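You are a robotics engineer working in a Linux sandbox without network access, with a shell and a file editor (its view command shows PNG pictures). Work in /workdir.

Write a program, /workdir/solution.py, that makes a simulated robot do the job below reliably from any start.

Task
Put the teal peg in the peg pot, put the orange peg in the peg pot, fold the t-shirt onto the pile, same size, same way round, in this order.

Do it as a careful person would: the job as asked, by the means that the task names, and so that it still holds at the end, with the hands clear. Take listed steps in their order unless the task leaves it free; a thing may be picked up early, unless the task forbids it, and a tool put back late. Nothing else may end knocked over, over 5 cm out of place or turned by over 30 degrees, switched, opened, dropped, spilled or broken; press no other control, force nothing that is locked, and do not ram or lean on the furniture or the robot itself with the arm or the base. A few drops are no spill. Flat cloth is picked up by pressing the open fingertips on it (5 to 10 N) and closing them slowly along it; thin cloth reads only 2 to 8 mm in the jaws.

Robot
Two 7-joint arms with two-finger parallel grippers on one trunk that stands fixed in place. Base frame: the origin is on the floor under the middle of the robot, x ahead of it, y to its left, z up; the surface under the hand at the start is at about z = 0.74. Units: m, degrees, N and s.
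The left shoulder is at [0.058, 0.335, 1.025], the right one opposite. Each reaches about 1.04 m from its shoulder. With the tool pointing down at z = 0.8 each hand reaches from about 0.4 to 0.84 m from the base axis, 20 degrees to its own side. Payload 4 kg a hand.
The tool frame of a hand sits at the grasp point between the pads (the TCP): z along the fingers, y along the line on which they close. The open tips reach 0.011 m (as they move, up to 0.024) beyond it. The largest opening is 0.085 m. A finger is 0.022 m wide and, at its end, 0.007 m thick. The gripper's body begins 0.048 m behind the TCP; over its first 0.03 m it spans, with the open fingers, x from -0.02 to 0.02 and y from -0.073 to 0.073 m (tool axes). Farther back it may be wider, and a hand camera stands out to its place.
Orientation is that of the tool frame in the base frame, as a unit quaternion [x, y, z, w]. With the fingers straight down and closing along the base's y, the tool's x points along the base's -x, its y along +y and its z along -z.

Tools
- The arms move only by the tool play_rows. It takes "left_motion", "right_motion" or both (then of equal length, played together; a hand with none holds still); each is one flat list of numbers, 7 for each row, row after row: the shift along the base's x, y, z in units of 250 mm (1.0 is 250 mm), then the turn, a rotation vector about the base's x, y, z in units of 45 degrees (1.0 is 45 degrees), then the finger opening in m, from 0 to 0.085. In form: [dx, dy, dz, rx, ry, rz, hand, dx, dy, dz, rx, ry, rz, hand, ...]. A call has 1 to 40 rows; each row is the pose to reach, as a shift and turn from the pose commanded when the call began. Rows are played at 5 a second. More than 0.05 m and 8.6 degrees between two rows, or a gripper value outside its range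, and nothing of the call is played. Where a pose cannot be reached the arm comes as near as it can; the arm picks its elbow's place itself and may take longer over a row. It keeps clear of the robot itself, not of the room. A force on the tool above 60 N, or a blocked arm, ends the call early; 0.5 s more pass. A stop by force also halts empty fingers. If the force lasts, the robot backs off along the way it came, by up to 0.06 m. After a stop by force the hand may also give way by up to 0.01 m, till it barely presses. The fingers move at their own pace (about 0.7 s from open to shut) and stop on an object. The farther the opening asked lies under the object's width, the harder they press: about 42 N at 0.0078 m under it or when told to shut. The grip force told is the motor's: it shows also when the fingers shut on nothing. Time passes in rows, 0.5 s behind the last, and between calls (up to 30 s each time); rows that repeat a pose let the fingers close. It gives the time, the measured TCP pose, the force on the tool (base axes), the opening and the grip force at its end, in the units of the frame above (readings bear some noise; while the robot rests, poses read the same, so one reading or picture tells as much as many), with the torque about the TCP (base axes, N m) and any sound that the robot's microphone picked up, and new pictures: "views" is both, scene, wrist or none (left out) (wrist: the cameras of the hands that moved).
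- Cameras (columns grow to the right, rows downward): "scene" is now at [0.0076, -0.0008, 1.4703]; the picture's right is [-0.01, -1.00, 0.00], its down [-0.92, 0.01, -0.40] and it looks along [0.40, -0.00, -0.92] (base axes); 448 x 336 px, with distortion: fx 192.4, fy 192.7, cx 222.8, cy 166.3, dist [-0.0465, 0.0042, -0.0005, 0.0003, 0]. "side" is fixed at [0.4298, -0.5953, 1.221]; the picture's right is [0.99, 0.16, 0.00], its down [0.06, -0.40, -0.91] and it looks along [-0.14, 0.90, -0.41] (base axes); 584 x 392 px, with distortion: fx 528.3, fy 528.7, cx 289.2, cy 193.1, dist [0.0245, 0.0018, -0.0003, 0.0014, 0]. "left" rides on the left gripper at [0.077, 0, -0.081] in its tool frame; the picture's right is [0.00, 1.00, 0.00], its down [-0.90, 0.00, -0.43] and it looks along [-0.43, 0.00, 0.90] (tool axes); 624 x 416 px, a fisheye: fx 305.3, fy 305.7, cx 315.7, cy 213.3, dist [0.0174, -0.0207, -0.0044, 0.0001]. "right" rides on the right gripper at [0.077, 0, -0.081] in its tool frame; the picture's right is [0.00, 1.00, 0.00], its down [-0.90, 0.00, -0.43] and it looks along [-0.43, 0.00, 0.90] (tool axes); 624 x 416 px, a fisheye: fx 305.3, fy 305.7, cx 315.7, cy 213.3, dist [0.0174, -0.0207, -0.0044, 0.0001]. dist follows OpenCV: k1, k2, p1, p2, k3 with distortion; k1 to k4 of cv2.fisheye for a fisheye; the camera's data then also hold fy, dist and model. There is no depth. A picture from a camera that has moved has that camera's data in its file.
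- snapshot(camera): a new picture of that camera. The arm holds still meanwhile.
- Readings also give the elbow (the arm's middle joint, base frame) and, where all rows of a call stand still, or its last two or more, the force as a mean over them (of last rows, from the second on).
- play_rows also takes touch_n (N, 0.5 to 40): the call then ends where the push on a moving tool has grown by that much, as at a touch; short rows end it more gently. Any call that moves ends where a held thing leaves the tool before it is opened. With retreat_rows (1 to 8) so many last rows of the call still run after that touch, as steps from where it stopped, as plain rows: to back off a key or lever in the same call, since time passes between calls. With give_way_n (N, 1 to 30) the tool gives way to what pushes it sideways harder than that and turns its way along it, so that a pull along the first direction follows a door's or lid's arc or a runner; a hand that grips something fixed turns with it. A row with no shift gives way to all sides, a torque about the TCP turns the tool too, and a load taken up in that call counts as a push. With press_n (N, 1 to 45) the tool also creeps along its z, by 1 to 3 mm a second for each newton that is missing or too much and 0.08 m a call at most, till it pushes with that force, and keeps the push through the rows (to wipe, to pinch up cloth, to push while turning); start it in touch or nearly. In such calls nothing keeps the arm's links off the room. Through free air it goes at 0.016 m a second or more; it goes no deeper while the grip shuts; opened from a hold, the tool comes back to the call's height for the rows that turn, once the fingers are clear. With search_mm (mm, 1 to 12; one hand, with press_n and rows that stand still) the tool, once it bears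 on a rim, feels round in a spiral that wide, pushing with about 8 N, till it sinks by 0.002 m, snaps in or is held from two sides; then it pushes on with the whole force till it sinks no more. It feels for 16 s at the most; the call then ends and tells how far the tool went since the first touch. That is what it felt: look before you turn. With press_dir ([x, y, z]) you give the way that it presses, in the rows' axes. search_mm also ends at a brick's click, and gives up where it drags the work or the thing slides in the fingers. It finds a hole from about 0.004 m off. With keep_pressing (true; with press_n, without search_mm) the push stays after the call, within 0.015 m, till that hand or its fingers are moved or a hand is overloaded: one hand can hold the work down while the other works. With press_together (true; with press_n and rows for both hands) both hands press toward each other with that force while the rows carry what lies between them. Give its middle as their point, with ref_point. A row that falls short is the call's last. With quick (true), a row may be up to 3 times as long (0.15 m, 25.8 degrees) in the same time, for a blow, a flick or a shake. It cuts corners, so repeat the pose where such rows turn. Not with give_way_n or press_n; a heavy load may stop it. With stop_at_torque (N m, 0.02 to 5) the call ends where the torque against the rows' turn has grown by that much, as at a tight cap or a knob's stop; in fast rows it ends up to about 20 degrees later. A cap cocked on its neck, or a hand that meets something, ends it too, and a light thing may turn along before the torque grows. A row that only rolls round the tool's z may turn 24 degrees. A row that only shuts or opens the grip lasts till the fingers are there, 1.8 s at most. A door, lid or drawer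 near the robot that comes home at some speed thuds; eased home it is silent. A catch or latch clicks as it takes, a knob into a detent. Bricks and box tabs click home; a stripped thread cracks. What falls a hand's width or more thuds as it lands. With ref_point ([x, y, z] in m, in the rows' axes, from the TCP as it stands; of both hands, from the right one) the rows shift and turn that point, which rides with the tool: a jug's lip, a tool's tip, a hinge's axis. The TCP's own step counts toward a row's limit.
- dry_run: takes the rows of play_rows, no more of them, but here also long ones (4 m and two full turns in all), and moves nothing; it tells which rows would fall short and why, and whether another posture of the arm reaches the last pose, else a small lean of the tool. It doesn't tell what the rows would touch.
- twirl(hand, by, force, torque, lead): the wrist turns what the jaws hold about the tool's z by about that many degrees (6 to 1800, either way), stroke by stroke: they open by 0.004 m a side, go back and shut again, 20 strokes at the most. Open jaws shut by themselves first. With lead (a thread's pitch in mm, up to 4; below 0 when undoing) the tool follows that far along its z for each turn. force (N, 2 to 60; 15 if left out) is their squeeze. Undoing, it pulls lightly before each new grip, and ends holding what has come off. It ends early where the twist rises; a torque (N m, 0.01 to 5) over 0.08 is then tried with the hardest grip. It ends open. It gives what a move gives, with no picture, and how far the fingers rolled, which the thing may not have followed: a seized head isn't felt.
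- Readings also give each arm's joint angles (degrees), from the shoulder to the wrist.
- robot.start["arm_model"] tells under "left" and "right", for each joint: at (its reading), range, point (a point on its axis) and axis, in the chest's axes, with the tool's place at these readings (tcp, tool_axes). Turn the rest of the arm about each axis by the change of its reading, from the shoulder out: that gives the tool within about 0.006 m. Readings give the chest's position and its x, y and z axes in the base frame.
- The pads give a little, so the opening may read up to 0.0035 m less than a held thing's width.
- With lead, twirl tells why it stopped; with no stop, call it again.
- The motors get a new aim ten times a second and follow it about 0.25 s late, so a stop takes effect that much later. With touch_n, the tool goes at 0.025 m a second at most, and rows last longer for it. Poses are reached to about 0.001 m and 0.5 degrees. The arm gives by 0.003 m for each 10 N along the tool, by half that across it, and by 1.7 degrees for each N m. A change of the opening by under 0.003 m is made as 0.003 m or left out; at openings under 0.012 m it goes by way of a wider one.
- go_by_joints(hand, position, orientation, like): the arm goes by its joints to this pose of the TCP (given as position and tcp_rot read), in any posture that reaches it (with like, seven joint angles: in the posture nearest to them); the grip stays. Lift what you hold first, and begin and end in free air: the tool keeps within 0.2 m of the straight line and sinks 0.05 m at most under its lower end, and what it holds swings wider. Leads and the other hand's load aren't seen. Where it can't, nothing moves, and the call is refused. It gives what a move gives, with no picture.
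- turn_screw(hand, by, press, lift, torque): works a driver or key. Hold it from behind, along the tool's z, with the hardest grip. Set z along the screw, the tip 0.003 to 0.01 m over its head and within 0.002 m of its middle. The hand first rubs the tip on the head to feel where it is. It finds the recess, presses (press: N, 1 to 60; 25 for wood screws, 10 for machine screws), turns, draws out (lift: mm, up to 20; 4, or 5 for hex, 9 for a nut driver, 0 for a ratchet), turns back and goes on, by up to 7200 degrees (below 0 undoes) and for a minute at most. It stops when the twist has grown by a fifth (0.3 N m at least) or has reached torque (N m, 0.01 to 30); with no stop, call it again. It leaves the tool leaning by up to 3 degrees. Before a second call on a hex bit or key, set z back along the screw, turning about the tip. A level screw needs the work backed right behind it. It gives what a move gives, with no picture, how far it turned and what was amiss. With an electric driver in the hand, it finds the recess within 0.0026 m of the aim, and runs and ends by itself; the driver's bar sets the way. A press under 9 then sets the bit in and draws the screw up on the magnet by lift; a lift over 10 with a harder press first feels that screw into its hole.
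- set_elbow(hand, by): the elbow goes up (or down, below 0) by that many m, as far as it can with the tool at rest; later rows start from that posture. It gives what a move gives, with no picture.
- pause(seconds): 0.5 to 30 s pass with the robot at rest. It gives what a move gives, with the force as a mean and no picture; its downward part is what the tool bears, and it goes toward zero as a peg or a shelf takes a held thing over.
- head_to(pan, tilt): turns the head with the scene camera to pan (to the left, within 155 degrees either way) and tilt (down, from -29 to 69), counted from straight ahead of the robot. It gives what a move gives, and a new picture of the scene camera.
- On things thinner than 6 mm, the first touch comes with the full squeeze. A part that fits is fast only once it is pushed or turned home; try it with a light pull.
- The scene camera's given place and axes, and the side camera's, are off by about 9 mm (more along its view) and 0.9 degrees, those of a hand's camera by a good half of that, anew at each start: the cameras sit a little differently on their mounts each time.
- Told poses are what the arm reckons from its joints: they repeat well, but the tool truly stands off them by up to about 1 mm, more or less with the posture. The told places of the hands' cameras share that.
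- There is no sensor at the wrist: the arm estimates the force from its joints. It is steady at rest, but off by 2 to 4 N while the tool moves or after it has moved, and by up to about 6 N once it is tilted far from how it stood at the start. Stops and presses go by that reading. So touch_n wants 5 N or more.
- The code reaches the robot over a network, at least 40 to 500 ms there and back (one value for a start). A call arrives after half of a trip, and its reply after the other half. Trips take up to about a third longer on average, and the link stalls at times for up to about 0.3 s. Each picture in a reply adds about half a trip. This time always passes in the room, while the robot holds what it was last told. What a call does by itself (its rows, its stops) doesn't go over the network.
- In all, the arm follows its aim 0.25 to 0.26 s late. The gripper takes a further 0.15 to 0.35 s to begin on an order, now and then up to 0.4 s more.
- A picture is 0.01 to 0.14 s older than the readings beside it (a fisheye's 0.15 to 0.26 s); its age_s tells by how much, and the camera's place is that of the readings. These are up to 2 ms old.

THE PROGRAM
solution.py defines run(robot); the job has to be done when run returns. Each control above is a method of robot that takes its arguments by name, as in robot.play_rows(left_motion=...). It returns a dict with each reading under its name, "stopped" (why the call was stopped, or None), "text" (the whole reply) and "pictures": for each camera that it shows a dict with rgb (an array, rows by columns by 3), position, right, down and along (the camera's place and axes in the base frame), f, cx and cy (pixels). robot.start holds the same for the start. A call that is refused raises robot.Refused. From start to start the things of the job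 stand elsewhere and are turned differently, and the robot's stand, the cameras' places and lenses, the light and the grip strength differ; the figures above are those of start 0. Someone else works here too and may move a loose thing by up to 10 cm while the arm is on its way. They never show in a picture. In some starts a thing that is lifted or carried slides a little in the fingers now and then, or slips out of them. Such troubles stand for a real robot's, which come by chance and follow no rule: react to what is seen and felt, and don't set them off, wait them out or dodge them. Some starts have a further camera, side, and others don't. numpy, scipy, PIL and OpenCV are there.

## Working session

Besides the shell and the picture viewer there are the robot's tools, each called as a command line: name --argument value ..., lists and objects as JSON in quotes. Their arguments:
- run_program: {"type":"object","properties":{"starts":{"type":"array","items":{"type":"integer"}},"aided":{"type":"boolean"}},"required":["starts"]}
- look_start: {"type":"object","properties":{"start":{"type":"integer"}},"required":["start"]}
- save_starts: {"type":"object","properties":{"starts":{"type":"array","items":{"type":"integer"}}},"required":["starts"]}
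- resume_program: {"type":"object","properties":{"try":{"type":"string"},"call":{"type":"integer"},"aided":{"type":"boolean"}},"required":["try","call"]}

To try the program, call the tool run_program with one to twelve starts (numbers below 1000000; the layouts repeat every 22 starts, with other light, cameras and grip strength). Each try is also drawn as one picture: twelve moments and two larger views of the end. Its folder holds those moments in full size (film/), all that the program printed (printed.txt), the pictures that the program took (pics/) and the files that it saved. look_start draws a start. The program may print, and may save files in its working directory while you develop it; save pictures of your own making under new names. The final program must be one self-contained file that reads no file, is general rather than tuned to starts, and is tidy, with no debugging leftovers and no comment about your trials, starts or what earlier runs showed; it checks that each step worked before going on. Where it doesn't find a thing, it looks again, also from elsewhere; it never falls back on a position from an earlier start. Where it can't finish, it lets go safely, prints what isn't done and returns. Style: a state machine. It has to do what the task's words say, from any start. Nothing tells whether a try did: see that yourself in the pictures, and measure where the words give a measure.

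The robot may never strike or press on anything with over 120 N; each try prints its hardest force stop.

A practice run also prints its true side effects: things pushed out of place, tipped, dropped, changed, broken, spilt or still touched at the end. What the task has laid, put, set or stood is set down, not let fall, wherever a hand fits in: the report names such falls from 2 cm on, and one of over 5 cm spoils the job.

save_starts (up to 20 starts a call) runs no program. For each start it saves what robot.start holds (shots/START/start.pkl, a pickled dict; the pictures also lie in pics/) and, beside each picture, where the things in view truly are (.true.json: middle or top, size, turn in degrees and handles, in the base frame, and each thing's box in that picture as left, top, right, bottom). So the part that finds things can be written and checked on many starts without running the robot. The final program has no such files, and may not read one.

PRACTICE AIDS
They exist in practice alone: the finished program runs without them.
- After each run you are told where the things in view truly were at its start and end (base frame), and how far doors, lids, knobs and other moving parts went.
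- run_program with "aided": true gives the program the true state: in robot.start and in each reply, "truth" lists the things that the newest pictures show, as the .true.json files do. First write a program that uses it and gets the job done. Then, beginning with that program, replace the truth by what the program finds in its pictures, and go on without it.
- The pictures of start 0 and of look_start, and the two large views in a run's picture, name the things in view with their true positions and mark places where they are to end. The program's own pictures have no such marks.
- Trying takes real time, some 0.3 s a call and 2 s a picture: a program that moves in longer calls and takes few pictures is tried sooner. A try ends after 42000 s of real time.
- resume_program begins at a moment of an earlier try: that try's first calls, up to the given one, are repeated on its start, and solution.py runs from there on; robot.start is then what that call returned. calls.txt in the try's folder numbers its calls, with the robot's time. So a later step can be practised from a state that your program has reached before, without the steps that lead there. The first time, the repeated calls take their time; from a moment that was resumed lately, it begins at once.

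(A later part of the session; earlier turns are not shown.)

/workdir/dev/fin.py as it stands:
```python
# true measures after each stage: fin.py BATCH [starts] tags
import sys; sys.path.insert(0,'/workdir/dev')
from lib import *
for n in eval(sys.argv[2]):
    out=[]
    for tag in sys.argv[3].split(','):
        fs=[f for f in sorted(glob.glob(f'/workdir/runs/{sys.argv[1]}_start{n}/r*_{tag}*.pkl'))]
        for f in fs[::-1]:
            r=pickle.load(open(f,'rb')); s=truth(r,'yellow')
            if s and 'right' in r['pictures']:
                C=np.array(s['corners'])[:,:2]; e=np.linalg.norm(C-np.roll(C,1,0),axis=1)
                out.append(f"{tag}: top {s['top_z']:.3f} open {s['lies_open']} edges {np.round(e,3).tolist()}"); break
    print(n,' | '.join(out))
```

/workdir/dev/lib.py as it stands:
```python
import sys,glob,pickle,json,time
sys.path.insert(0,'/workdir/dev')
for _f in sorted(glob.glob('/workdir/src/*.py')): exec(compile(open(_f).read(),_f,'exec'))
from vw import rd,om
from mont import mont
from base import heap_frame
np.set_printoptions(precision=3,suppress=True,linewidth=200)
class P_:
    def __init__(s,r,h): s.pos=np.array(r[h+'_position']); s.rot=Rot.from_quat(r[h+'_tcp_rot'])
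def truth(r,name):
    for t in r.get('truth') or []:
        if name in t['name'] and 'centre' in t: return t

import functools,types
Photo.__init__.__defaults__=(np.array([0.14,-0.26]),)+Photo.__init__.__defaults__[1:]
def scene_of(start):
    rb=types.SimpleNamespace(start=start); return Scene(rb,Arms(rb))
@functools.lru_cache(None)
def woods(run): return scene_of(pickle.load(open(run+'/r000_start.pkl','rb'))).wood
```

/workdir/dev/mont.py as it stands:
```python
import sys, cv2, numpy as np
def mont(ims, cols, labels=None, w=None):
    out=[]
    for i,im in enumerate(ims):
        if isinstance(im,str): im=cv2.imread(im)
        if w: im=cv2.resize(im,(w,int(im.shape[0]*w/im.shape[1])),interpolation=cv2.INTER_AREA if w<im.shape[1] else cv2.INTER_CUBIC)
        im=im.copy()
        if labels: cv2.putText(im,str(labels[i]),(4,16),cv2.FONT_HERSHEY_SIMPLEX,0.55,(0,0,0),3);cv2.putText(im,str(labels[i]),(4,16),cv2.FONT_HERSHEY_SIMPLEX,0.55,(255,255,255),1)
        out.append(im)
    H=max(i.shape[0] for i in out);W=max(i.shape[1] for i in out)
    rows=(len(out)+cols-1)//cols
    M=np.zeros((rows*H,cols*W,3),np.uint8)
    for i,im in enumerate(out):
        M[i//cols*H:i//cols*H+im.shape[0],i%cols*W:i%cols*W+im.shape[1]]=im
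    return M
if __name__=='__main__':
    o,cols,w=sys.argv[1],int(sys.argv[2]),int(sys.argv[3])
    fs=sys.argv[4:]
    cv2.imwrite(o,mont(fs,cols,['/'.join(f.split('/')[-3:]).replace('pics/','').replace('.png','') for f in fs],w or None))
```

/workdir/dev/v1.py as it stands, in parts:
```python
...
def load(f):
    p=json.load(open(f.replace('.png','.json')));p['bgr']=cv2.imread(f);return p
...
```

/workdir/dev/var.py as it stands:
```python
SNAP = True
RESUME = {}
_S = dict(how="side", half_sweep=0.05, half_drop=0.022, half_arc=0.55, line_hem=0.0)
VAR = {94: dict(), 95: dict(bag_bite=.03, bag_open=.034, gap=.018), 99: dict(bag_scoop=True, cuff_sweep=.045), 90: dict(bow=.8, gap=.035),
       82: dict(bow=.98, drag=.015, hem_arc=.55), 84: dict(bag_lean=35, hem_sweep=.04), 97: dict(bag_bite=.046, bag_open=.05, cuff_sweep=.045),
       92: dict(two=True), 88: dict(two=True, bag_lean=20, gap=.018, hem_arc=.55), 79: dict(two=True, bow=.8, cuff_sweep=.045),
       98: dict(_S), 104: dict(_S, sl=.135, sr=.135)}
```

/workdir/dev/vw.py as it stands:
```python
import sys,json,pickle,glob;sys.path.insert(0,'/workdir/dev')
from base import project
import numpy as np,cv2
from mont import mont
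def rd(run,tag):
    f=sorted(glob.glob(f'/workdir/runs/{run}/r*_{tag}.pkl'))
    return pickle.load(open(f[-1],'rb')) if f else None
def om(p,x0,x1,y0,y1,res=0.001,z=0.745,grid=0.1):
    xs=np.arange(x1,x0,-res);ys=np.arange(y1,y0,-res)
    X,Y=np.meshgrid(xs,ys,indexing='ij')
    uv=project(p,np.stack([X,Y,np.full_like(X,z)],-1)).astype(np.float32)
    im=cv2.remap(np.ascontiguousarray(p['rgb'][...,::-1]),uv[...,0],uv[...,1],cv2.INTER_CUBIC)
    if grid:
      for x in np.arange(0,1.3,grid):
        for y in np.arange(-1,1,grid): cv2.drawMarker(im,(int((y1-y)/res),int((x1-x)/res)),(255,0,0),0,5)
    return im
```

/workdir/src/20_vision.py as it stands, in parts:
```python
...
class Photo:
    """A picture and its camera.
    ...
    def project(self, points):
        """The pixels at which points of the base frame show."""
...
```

View /workdir/tmp/a.png

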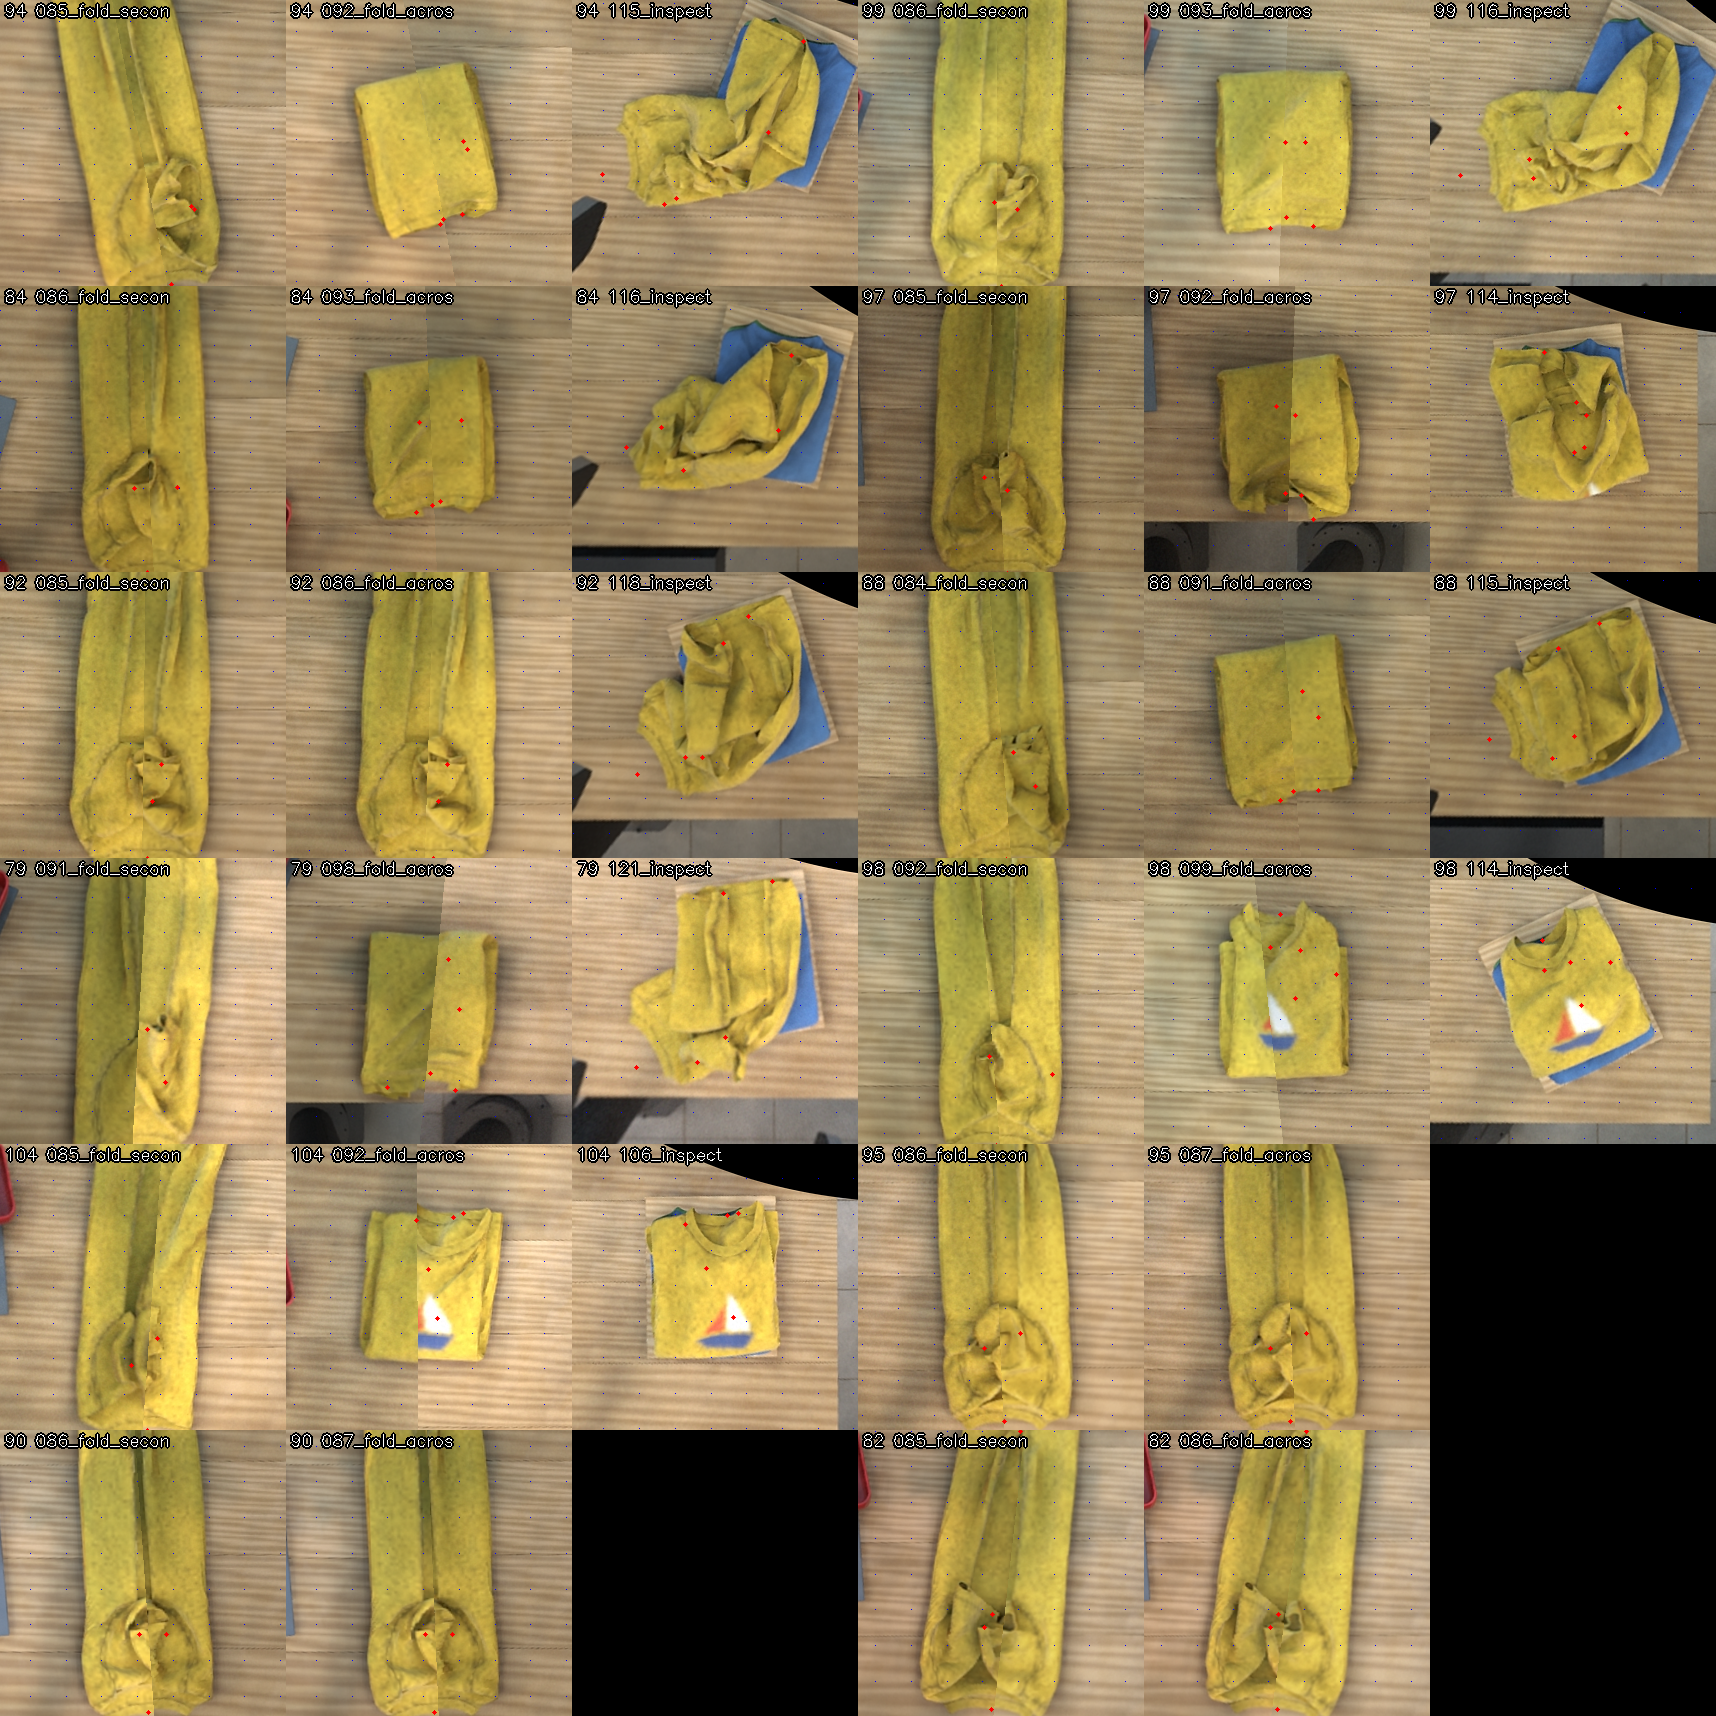

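```bash
cd /workdir && python - <<'E'
import sys; sys.path.insert(0,'/workdir/dev')
from lib import *
ims=[];lab=[]
for n in (104,98):
    for f in sorted(glob.glob(f'runs/013_start{n}/r*.pkl')):
        if not any(t in f for t in ('fold_across','stack','inspect')): continue
        r=pickle.load(open(f,'rb'))
        for c,p in r['pictures'].items():
            s=truth(r,'yellow')
            if not s or ('stack' in f and c=='right') or ('across' in f and c=='scene'): continue
            ph=Photo(p); q=np.array(s['centre']); u,v=ph.project(q).astype(int); h=int(0.17*p['f']/np.linalg.norm(q-ph.position))
            im=cv2.copyMakeBorder(np.ascontiguousarray(p['rgb'][...,::-1]),600,600,600,600,cv2.BORDER_CONSTANT)[600+v-h:600+v+h,600+u-h:600+u+h]
            ims.append(im);lab.append(f'{n} {f.split("/")[-1][1:14]} {c}')
cv2.imwrite('tmp/a.png',mont(ims,4,lab,430))
E
python dev/fin.py 013 "[98,104]" fold_across,inspect; python dev/folds.py 013 "[94,99,84,97,92,88,79,98,104,95,90,82]"; awk '/== fold_across/,0' runs/013_start104/log.txt | cut -c1-260
```

```text
98 fold_across: top 0.777 open 0.27 edges [0.217, 0.173, 0.205, 0.14] | inspect: top 0.848 open 0.23 edges [0.178, 0.182, 0.181, 0.146]
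104 fold_across: top 0.783 open 0.26 edges [0.165, 0.205, 0.181, 0.199] | inspect: top 0.831 open 0.24 edges [0.181, 0.165, 0.192, 0.184]
94 seq0 b0.027 len 0.434 w 0.317 area 0.1401 neck [ 0.008 -0.004] z0.742 | [91, 89, 91, 89, 84] hem 17 cuff -51 | [88, 93, 94, 91, 86] hem 31 cuff 59
99 seq0 b0.027 len 0.442 w 0.320 area 0.1433 neck [ 0.008 -0.006] z0.742 | [96, 97, 96, 93, 92] hem 16 cuff -29 | [86, 89, 89, 93, 95] hem 48 cuff -8
84 seq0 b0.027 len 0.432 w 0.324 area 0.1405 neck [0.016 0.003] z0.742 | [93, 94, 93, 92, 88] hem 23 cuff -40 | [84, 86, 86, 86, 83] hem 25 cuff -17
97 seq0 b0.027 len 0.428 w 0.324 area 0.1379 neck [ 0.006 -0.012] z0.742 | [97, 98, 97, 93, 80] hem 3 cuff -5 | [89, 86, 85, 89, 92] hem 35 cuff -24
92 seq0 b0.027 len 0.436 w 0.321 area 0.1402 neck [ 0.009 -0.009] z0.742 | [97, 97, 95, 91, 90] hem 18 cuff -17 | [90, 93, 94, 89, 81] hem 56 cuff 26
88 seq0 b0.027 len 0.437 w 0.326 area 0.1418 neck [ 0.007 -0.001] z0.742 | [92, 90, 91, 94, 89] hem 14 cuff -46 | [92, 91, 94, 94, 90] hem 41 cuff 18
79 seq0 b0.027 len 0.439 w 0.318 area 0.1412 neck [ 0.011 -0.016] z0.742 | [90, 91, 94, 88, 78] hem 39 cuff -36 | [79, 86, 96, 99, 100] hem 51 cuff 9
98 seq0 b0.027 len 0.434 w 0.324 area 0.1456 neck [0.003 0.004] z0.742 | [90, 86, 85, 88, 84] hem 19 cuff -77 | [89, 93, 95, 97, 94] hem 53 cuff -6
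104 seq0 b0.027 len 0.438 w 0.321 area 0.1392 neck [ 0.009 -0.013] z0.742 | [94, 94, 96, 96, 92] hem 29 cuff 6 | [62, 64, 62, 69, 86] hem 40 cuff 6
95 seq0 b0.027 len 0.424 w 0.315 area 0.1352 neck [0.02  0.005] z0.742 | [85, 87, 88, 87, 84] hem 26 cuff -22 | [93, 94, 96, 93, 77] hem 44 cuff -26
90 seq0 b0.027 len 0.420 w 0.326 area 0.1365 neck [0.007 0.003] z0.742 | [93, 89, 84, 83, 75] hem 9 cuff -27 | [89, 90, 89, 93, 88] hem 19 cuff -9
82 seq0 b0.027 len 0.420 w 0.315 area 0.1326 neck [0.012 0.   ] z0.742 | [107, 104, 102, 89, 76] hem -4 cuff 14 | [89, 88, 86, 84, 81] hem 12 cuff -21
== fold_across_collar
86 [+3397] fold_across_collar pinch<pinch play_rows n25 t269.1  | l [0.383, -0.03, 0.794] F[-0.8, -0.3, 1.5] w0.04 j[15, 47, -42, 105, 37, 34, 20] | r [0.36, -0.189, 0.793] F[-0.3, 1.9, 1.5] w0.04 j[13, 29, -2, 133, -35, 17, -78]
87 [+3415] fold_across_collar pinch<pinch play_rows n2 t270.5  | l [0.384, -0.03, 0.765] F[0.5, 0.8, 5.7] w0.0404 j[17, 50, -38, 106, 39, 30, 19] | r [0.361, -0.188, 0.765] F[-1.0, 2.4, 6.0] w0.0404 j[9, 34, -8, 134, -38, 10, -74]
88 [+3575] fold_across_collar pinch<pinch play_rows n2 t276.6  | l [0.385, -0.031, 0.766] F[1.1, 0.6, 7.6] w0.0036 j[17, 49, -38, 106, 40, 29, 18] | r [0.363, -0.188, 0.766] F[1.5, 1.6, 11.0] w0.0065 j[8, 34, -8, 133, -38, 10, -73]
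    TRY fold_across_collar 0 {'left': (0.0036, 6), 'right': (0.0065, 10)}
    PINCH {'tag': 'fold_across_collar', 'call': 86, 'hands': {'left': ([0.3833, -0.0357, 0.7397], 84.5, 0.04, 0.0036), 'right': ([0.3604, -0.1835, 0.7397], 84.5, 0.04, 0.0065)}}
89 [+3706] fold_across_collar carry<carry play_rows n14 t280.3  | l [0.731, -0.062, 0.786] F[-1.6, 1.2, 1.2] w0.0032 j[15, 76, -46, 34, 36, 64, 59] | r [0.729, -0.223, 0.787] F[-1.1, 2.1, 2.4] w0.0053 j[8, 63, 11, 51, -23, 66, -89]
     ! taken
      TRUE own [[0.757, -0.122, 0.754], [0.765, -0.19, 0.755], [0.621, -0.152, 0.753], [0.69, -0.14, 0.764]] neck [0.722, -0.169, 0.768] open 0.25 top 0.783 corners [[0.562, -0.209, 0.751], [0.766, -0.238, 0.743], [0.774, -0.059, 0.753], [0.578, -0.044, 0.757]
91 [+3776] fold_across_collar release<fold_across_collar play_rows n5 t282.8  | l [0.776, -0.064, 0.836] F[0.5, 0.1, 0.4] w0.0304 j[13, 73, -47, 35, 36, 56, 60] | r [0.777, -0.229, 0.836] F[-2.2, 1.5, 0.7] w0.03 j[6, 67, 11, 32, -23, 78, -93]
92 [+3796] fold_across_collar look<spread play_rows n27 t289.1  | l [0.653, 0.0, 1.016] F[-0.2, -0.9, 0.4] w0.0852 j[25, 51, -16, 35, 13, 87, -118] | r [0.664, -0.258, 1.018] F[0.3, 1.8, -0.3] w0.0852 j[13, 44, 18, 46, -12, 91, -96]
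      TRUE own [[0.757, -0.121, 0.753], [0.767, -0.187, 0.755], [0.62, -0.151, 0.752], [0.689, -0.138, 0.766]] neck [0.762, -0.173, 0.753] open 0.26 top 0.783 corners [[0.562, -0.209, 0.75], [0.765, -0.239, 0.753], [0.774, -0.058, 0.752], [0.575, -0.045, 0.766
    spread {'origin': [0.5572, -0.1273], 'angle': -5.5} len 0.222 area 0.0369
== stack_level
93 [+3806] stack_level rest<make_way_for play_rows n15 t294.5  | l [0.35, 0.52, 1.06] F[-0.3, 0.3, 0.8] w0.0852 j[-45, 6, -13, 98, 1, 76, 0]
94 [+3817] stack_level look<close_in play_rows n12 t297.8  | r [0.588, -0.497, 1.065] F[-0.5, 2.0, -0.7] w0.0852 j[-17, 35, 2, 55, -2, 90, 2]
      TRUE own [[0.757, -0.121, 0.753], [0.767, -0.187, 0.755], [0.62, -0.151, 0.752], [0.689, -0.138, 0.766]] neck [0.762, -0.173, 0.753] open 0.26 top 0.783 corners [[0.562, -0.209, 0.75], [0.765, -0.239, 0.753], [0.774, -0.058, 0.752], [0.575, -0.045, 0.766
    search pile {'origin': [0.6022, -0.5019], 'angle': 2.2} 0.228 0.191
95 [+3841] stack_level pinch<pinch play_rows n18 t303.8  | l [0.695, -0.059, 0.797] F[-0.7, 0.1, 1.0] w0.0492 j[21, 67, -27, 45, 23, 58, -33] | r [0.681, -0.225, 0.796] F[-1.1, 2.0, -0.6] w0.0504 j[2, 56, -5, 65, -7, 57, -8]
96 [+3859] stack_level pinch<pinch play_rows n2 t305.2  | l [0.695, -0.06, 0.768] F[-2.8, 0.7, 2.1] w0.0492 j[21, 69, -26, 46, 23, 55, -33] | r [0.681, -0.224, 0.766] F[-1.7, 2.2, 0.8] w0.0508 j[2, 58, -5, 66, -8, 54, -7]
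97 [+3938] stack_level pinch<pinch play_rows n8 t307.7  | l [0.696, -0.079, 0.769] F[-0.1, 2.2, 9.3] w0.0072 j[14, 70, -34, 52, 18, 46, -27] | r [0.686, -0.208, 0.768] F[-0.7, -1.0, 14.6] w0.0072 j[-6, 60, -14, 68, -14, 50, 2]
    TRY stack_level 0 {'left': (0.0072, 8), 'right': (0.0072, 15)}
    PINCH {'tag': 'stack_level', 'call': 95, 'hands': {'left': ([0.6995, -0.0644, 0.7434], 173.8, 0.05, 0.0072), 'right': ([0.6819, -0.2204, 0.7414], 173.8, 0.05, 0.0072)}}
    SHORT 0.0 [array([ 13., -51.]), array([ 14., -53.]), array([ 15., -54.]), array([ 15., -54.])]
98 [+4100] stack_level carry<carry play_rows n17 t312.8  | l [0.588, -0.43, 0.927] F[-1.5, -1.1, 1.8] w0.0065 j[39, 73, -39, 32, 11, 33, -46] | r [0.598, -0.568, 0.932] F[0.0, 3.3, 2.1] w0.0065 j[-44, 59, -19, 42, -14, 96, 34]
     ! taken
      TRUE own [[0.657, -0.463, 0.884], [0.678, -0.534, 0.893], [0.539, -0.527, 0.864], [0.601, -0.491, 0.885]] neck [0.673, -0.515, 0.885] open 0.2 top 0.934 corners [[0.486, -0.427, 0.873], [0.501, -0.59, 0.864], [0.682, -0.579, 0.917], [0.655, -0.417, 0.898
     ! taken
      TRUE own [[0.657, -0.463, 0.884], [0.678, -0.534, 0.892], [0.539, -0.527, 0.865], [0.601, -0.491, 0.885]] neck [0.673, -0.515, 0.885] open 0.2 top 0.934 corners [[0.486, -0.427, 0.874], [0.501, -0.59, 0.865], [0.682, -0.579, 0.917], [0.655, -0.417, 0.898
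101 [+4246] stack_level carry<carry play_rows n8 t316.5  | l [0.619, -0.428, 0.816] F[-2.1, -0.3, 5.5] w0.0065 j[37, 84, -45, 32, 11, 21, -34] | r [0.628, -0.567, 0.822] F[-0.3, 2.2, 3.1] w0.0065 j[-40, 75, -17, 29, -13, 98, 35]
     ! taken
      TRUE own [[0.685, -0.467, 0.802], [0.7, -0.528, 0.795], [0.556, -0.53, 0.801], [0.623, -0.491, 0.81]] neck [0.694, -0.516, 0.798] open 0.22 top 0.831 corners [[0.505, -0.426, 0.808], [0.516, -0.592, 0.803], [0.697, -0.591, 0.797], [0.676, -0.408, 0.792]]
     ! taken
      TRUE own [[0.685, -0.467, 0.802], [0.7, -0.528, 0.795], [0.556, -0.53, 0.801], [0.623, -0.491, 0.81]] neck [0.694, -0.516, 0.798] open 0.22 top 0.831 corners [[0.505, -0.426, 0.808], [0.516, -0.592, 0.803], [0.697, -0.591, 0.797], [0.676, -0.408, 0.792]]
104 [+4372] stack_level release<stack_level play_rows n5 t320.4  | l [0.615, -0.368, 0.877] F[0.0, -1.7, 1.8] w0.0304 j[28, 73, -44, 52, 9, 15, -35] | r [0.627, -0.627, 0.88] F[0.2, 1.9, -0.3] w0.0304 j[-45, 68, -18, 32, -13, 94, 39]
105 [+4389] stack_level rest<stack_level play_rows n24 t326.9  | l [0.35, 0.52, 1.061] F[0.0, 0.3, 0.3] w0.0852 j[-65, 8, -36, 97, 5, 77, -4]
== inspect
106 [+4398] inspect look<inspect play_rows n9 t329.6  | r [0.591, -0.499, 1.084] F[-0.8, 1.2, 2.3] w0.0852 j[-20, 36, -5, 50, 3, 95, -1]
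      TRUE own [[0.686, -0.464, 0.801], [0.701, -0.538, 0.804], [0.556, -0.531, 0.8], [0.624, -0.493, 0.81]] neck [0.699, -0.523, 0.798] open 0.24 top 0.831 corners [[0.502, -0.427, 0.807], [0.513, -0.592, 0.798], [0.705, -0.594, 0.8], [0.682, -0.411, 0.802]]
107 [+4406] inspect rest<inspect play_rows n7 t333.0  | l [0.349, 0.521, 1.06] F[-0.2, 1.3, 1.8] w0.0852 j[-65, 8, -36, 97, 5, 77, -4] | r [0.35, -0.52, 1.06] F[-0.7, 1.2, -0.6] w0.0852 j[-34, 6, -1, 98, 0, 76, 1]
```

View /workdir/tmp/a.png

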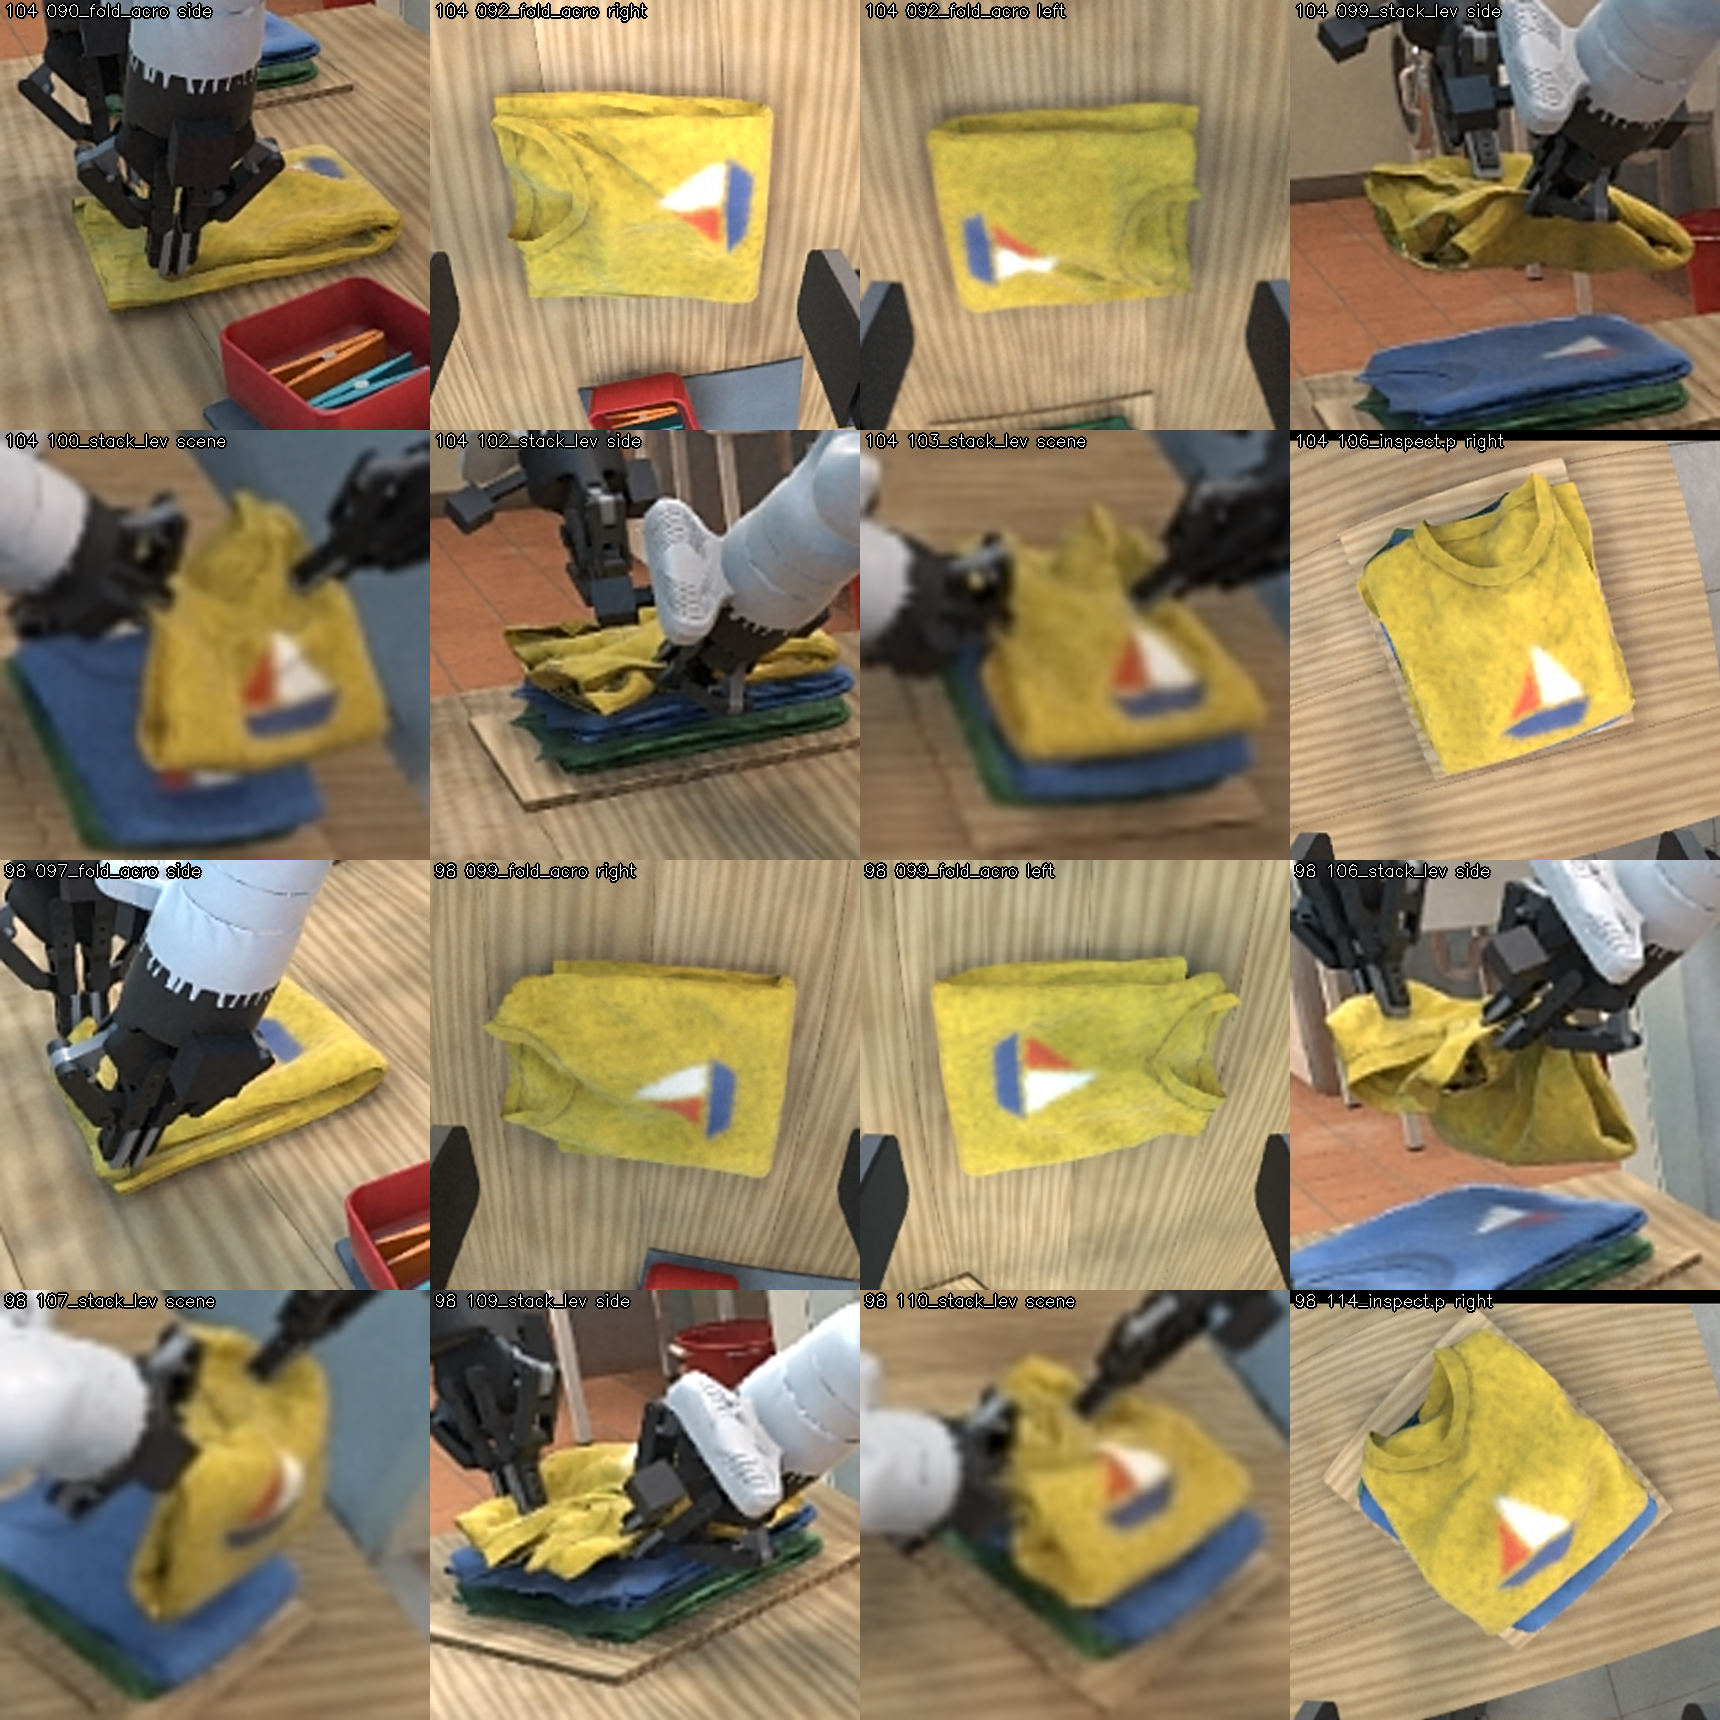

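```bash
cd /workdir && wc -l src/*.py dev/foot.py dev/var.py && cat src/00_head.py src/10_motion.py
```

```text
   17 src/00_head.py
  253 src/10_motion.py
  220 src/20_vision.py
  145 src/30_things.py
  170 src/40_scene.py
  163 src/50_handling.py
  347 src/60_job.py
  102 dev/foot.py
    7 dev/var.py
 1424 total
"""Puts the teal and the orange peg into the peg pot, then folds the t-shirt onto the pile.

The job is a state machine (see Job). Each state looks, acts, checks what came of it and
names the state to go on with. Lengths are in m and angles in degrees, in the base frame.
"""
import math
from collections import Counter
from dataclasses import dataclass, replace

import cv2
import numpy as np
from scipy import ndimage, stats
from scipy.spatial.transform import Rotation as Rot


class Stuck(Exception):
    """The job can't go on; the text tells why."""


# ---------------------------------------------------------------- motion

HANDS = ("left", "right")
SIDE = {"left": 1.0, "right": -1.0}
OTHER = {"left": "right", "right": "left"}
UPPER_ARM, FOREARM, HAND_LENGTH = 0.4207, 0.3144, 0.3095
WRIST_REACH, WRIST_ROLL = 0.712, 135
FINGER_WIDTH, FINGER_THICKNESS = 0.022, 0.007
OPEN = 0.085
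UP = np.array([0.0, 0.0, 1.0])
UPRIGHT = np.zeros(2)


def unit(degrees):
    return np.array([math.cos(math.radians(degrees)), math.sin(math.radians(degrees))])


def heading(v):
    return math.degrees(math.atan2(v[1], v[0]))


def wrap(angle, period=360.0):
    return (angle + period / 2) % period - period / 2


def at(xy, z):
    return np.array([xy[0], xy[1], z], float)


def both(make):
    return {hand: make(hand) for hand in HANDS}


def tip_reach(opening):
    """How far the fingertips stand out beyond the TCP; the fingers swing on links."""
    return math.sqrt(0.0575 ** 2 - (opening / 2 - 0.0055) ** 2) - 0.033


TIPS = UP * tip_reach(0.0)


@dataclass(frozen=True, eq=False)
class Pose:
    """A tool pose. The fingers point down, then lean by |lean| degrees toward `lean`.

    yaw turns the tool about the vertical: the camera sits toward yaw + 180 degrees
    and the jaws close along yaw + 90 degrees. It is not wrapped, as the wrist isn't endless.
    """
    pos: np.ndarray
    yaw: float
    lean: np.ndarray
    grip: float

    @classmethod
    def bringing(cls, carried, point, yaw, lean, grip):
        """The pose that brings `carried`, a point of the tool frame, to `point`."""
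        pose = cls(np.array(point, float), yaw, np.array(lean, float), grip)
        return pose.moved(-pose.rot.apply(carried))

    @property
    def rot(self):
        tilt = Rot.from_rotvec([self.lean[1], -self.lean[0], 0.0], degrees=True)
        return tilt * Rot.from_euler("z", self.yaw, degrees=True) * Rot.from_quat([0, 1, 0, 0])

    @property
    def fingers(self):
        return self.rot.apply(UP)

    @property
    def tips(self):
        return self.pos + self.rot.apply(TIPS)

    def but(self, **changes):
        return replace(self, **changes)

    def moved(self, shift):
        return replace(self, pos=self.pos + shift)

    def toward(self, other, t):
        return Pose(self.pos + (other.pos - self.pos) * t, self.yaw + (other.yaw - self.yaw) * t,
                    self.lean + (other.lean - self.lean) * t, self.grip + (other.grip - self.grip) * t)


class Arms:
    """Moves the hands through poses and keeps track of what they were told."""

    REST = np.array([0.35, 0.52, 1.06])
    REST_JOINTS = [-32.0, 6.0, 0.0, 98.0, 0.0, 76.0, 0.0]

    def __init__(self, robot):
        self.robot = robot
        self.reading = robot.start
        chest = np.array(robot.start["chest position"])
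        self.shoulder = both(lambda hand: chest + robot.start["arm_model"][hand]["point"][1])
        self.pose = both(lambda hand: self.resting(hand).but(
            yaw=self.easy_yaw(hand, self.reading[hand + "_position"]) - SIDE[hand] * self.joints(hand)[6]))
        self.pose = both(self.measured)

    def joints(self, hand):
        return self.reading[hand + "_joint angles"]

    def width(self, hand):
        return self.reading[hand + "_gripper_width"]

    def push(self, hand):
        """How hard the hand bears down."""
        return self.reading[hand + "_wrist_force"][2]

    def measured(self, hand):
        rot = Rot.from_quat(self.reading[hand + "_tcp_rot"])
        fingers = rot.apply(UP)
        lean = unit(heading(fingers)) * math.degrees(math.acos(np.clip(-fingers[2], -1, 1)))
        upright = Rot.from_rotvec([-lean[1], lean[0], 0.0], degrees=True) * rot
        told = self.pose[hand]
        yaw = told.yaw + wrap(heading(upright.apply([-1, 0, 0])) - told.yaw)
        return Pose(np.array(self.reading[hand + "_position"]), yaw, lean, told.grip)

    def nearest(self, point):
        return min(HANDS, key=lambda hand: np.linalg.norm(point[:2] - self.shoulder[hand][:2]))

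    def bearing(self, hand, point):
        return heading(np.asarray(point)[:2] - self.shoulder[hand][:2])

    def easy_yaw(self, hand, point):
        """The yaw that has the wrist in the middle of its roll."""
        return 180 + self.bearing(hand, point)

    def yaw_closing(self, hand, point, closing, like=None):
        """A yaw within the wrist's roll whose jaws close along that heading, as near to `like` as can be."""
        easy = self.easy_yaw(hand, point)
        nearest = easy + wrap(closing - 90 - easy, 180)
        yaws = [yaw for yaw in (nearest, nearest - 180, nearest + 180) if abs(yaw - easy) <= WRIST_ROLL]
        return min(yaws, key=lambda yaw: abs(yaw - (easy if like is None else like)))

    def reaches(self, hand, pose):
        """Whether the wrist is within the arm's span and need not bend past its stop."""
        wrist = pose.pos - HAND_LENGTH * pose.fingers - self.shoulder[hand]
        span = np.linalg.norm(wrist)
        if not 0.28 < span <= WRIST_REACH:
            return False
        crook = math.acos((FOREARM ** 2 + span ** 2 - UPPER_ARM ** 2) / (2 * FOREARM * span))
        slope = math.asin(wrist[2] / span) - crook
        forearm = at(unit(heading(wrist)) * math.cos(slope), math.sin(slope))
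        return forearm @ pose.fingers > math.cos(math.radians(100))

    def reaching(self, hand, point, yaw, grip, lean=UPRIGHT, carried=TIPS):
        """The pose with the fingertips at point, leaning along the arm as far as the reach asks."""
        out, easy = unit(self.bearing(hand, point)), self.easy_yaw(hand, point)
        yaw = np.clip(yaw, easy - WRIST_ROLL, easy + WRIST_ROLL)
        for extra in sorted(range(-30, 80, 2), key=abs):
            pose = Pose.bringing(carried, point, yaw, lean + out * extra, grip)
            if self.reaches(hand, pose):
                return pose
        raise Stuck(f"the {hand} hand can't reach {np.round(point, 2)}")

    def raised(self, height, poses):
        """These poses, that much higher."""
        return {hand: self.reaching(hand, pose.tips + UP * height, pose.yaw, pose.grip, pose.lean)
                for hand, pose in poses.items()}

    def rising(self, hands, level):
        """The way straight up from where these hands are, toward that level."""
        return {hand: self.raised(np.clip(level - self.pose[hand].pos[2], 0, 0.12), {hand: self.pose[hand]})[hand]
                for hand in hands}

    def standing(self, hand, point, yaw, opening, lean=UPRIGHT):
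        """The pose with both open fingertips on the level of point.

        It leans across the jaws only, and turns from yaw where the reach asks for more than that.
        """
        slack = self.easy_yaw(hand, point) - yaw
        for turn in range(0, WRIST_ROLL + 1, 5):
            turned = yaw + np.clip(slack, -turn, turn)
            for tilt in sorted(range(-46 - turn // 4, 35, 2), key=lambda tilt: abs(tilt - lean @ unit(turned))):
                corner = UP * FINGER_WIDTH / 2 * abs(math.sin(math.radians(tilt)))
                pose = Pose.bringing(UP * tip_reach(opening), point + corner, turned, unit(turned) * tilt, opening)
                if self.reaches(hand, pose):
                    return pose
        raise Stuck(f"the {hand} hand can't reach {np.round(point, 2)}")

    def resting(self, hand):
        pos = self.REST * [1, SIDE[hand], 1]
        return Pose(pos, self.easy_yaw(hand, pos), UPRIGHT, OPEN)

    def rest(self, *hands):
        """Draws hands up and aside, and brings their arms into the posture with the elbow up."""
        for hand in hands:
            if self.wound_up(hand) and self.pose[hand].pos[2] > 0.95:
                self.unwind(hand)
        self.move(self.rising(hands, 1.0), {hand: self.resting(hand) for hand in hands})
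        for hand in hands:
            if self.wound_up(hand):
                self.unwind(hand)

    def make_way_for(self, hand):
        if np.linalg.norm(self.pose[OTHER[hand]].pos - self.resting(OTHER[hand]).pos) > 0.02:
            self.rest(OTHER[hand])

    def wound_up(self, hand):
        """Whether the upper arm or the wrist has rolled far from its middle."""
        return abs(self.joints(hand)[2]) > 45 or abs(self.joints(hand)[6]) > 125

    def unwind(self, hand):
        pose = self.resting(hand)
        try:
            self.reading = self.robot.go_by_joints(hand=hand, position=pose.pos.tolist(),
                                                   orientation=pose.rot.as_quat().tolist(), like=self.REST_JOINTS)
        except self.robot.Refused:
            return
        self.pose[hand] = pose.but(grip=self.pose[hand].grip)
        self.pose[hand] = self.measured(hand)

    def move(self, *stations, step=0.045, views=None, **options):
        """Goes through stations ({hand: Pose}, optionally with "step") and tells whether it got to the last."""
        hands = [hand for hand in HANDS if any(hand in station for station in stations)]
        now = {hand: self.pose[hand] for hand in hands}
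        path = []
        for station in stations:
            goal = {hand: station.get(hand, now[hand]) for hand in hands}
            count = max(self.rows_between(now[hand], goal[hand], station.get("step", step)) for hand in hands)
            path += [{hand: now[hand].toward(goal[hand], k / count) for hand in hands} for k in range(1, count + 1)]
            now = goal
        for first in range(0, len(path), 40):
            if views and first + 40 >= len(path):
                options["views"] = views
            if not self.play(path[first:first + 40], dict(options)):
                return False
        return True

    @staticmethod
    def rows_between(a, b, step):
        turn = math.hypot(np.linalg.norm(b.lean - a.lean), b.yaw - a.yaw) + np.linalg.norm(b.lean - a.lean) * 0.4
        return max(1, math.ceil(np.linalg.norm(b.pos - a.pos) / step), math.ceil(turn / 8.2))

    def play(self, path, options):
        for hand in path[0]:
            origin, rows = self.pose[hand], []
            back = origin.rot.inv()
            for station in path:
                pose = station[hand]
                rows += [*((pose.pos - origin.pos) / 0.25), *((pose.rot * back).as_rotvec(degrees=True) / 45),
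                         min(max(pose.grip, 0.0), OPEN)]
            options[hand + "_motion"] = [round(float(value), 6) for value in rows]
        self.reading = self.robot.play_rows(**options)
        self.pose.update(path[-1])
        arrived = not self.reading["stopped"] and "out of reach" not in self.reading["text"] and all(
            np.linalg.norm(pose.pos - self.reading[hand + "_position"]) < 0.015 for hand, pose in path[-1].items())
        if not arrived:
            for hand in path[-1]:
                self.pose[hand] = self.measured(hand)
        return arrived
```

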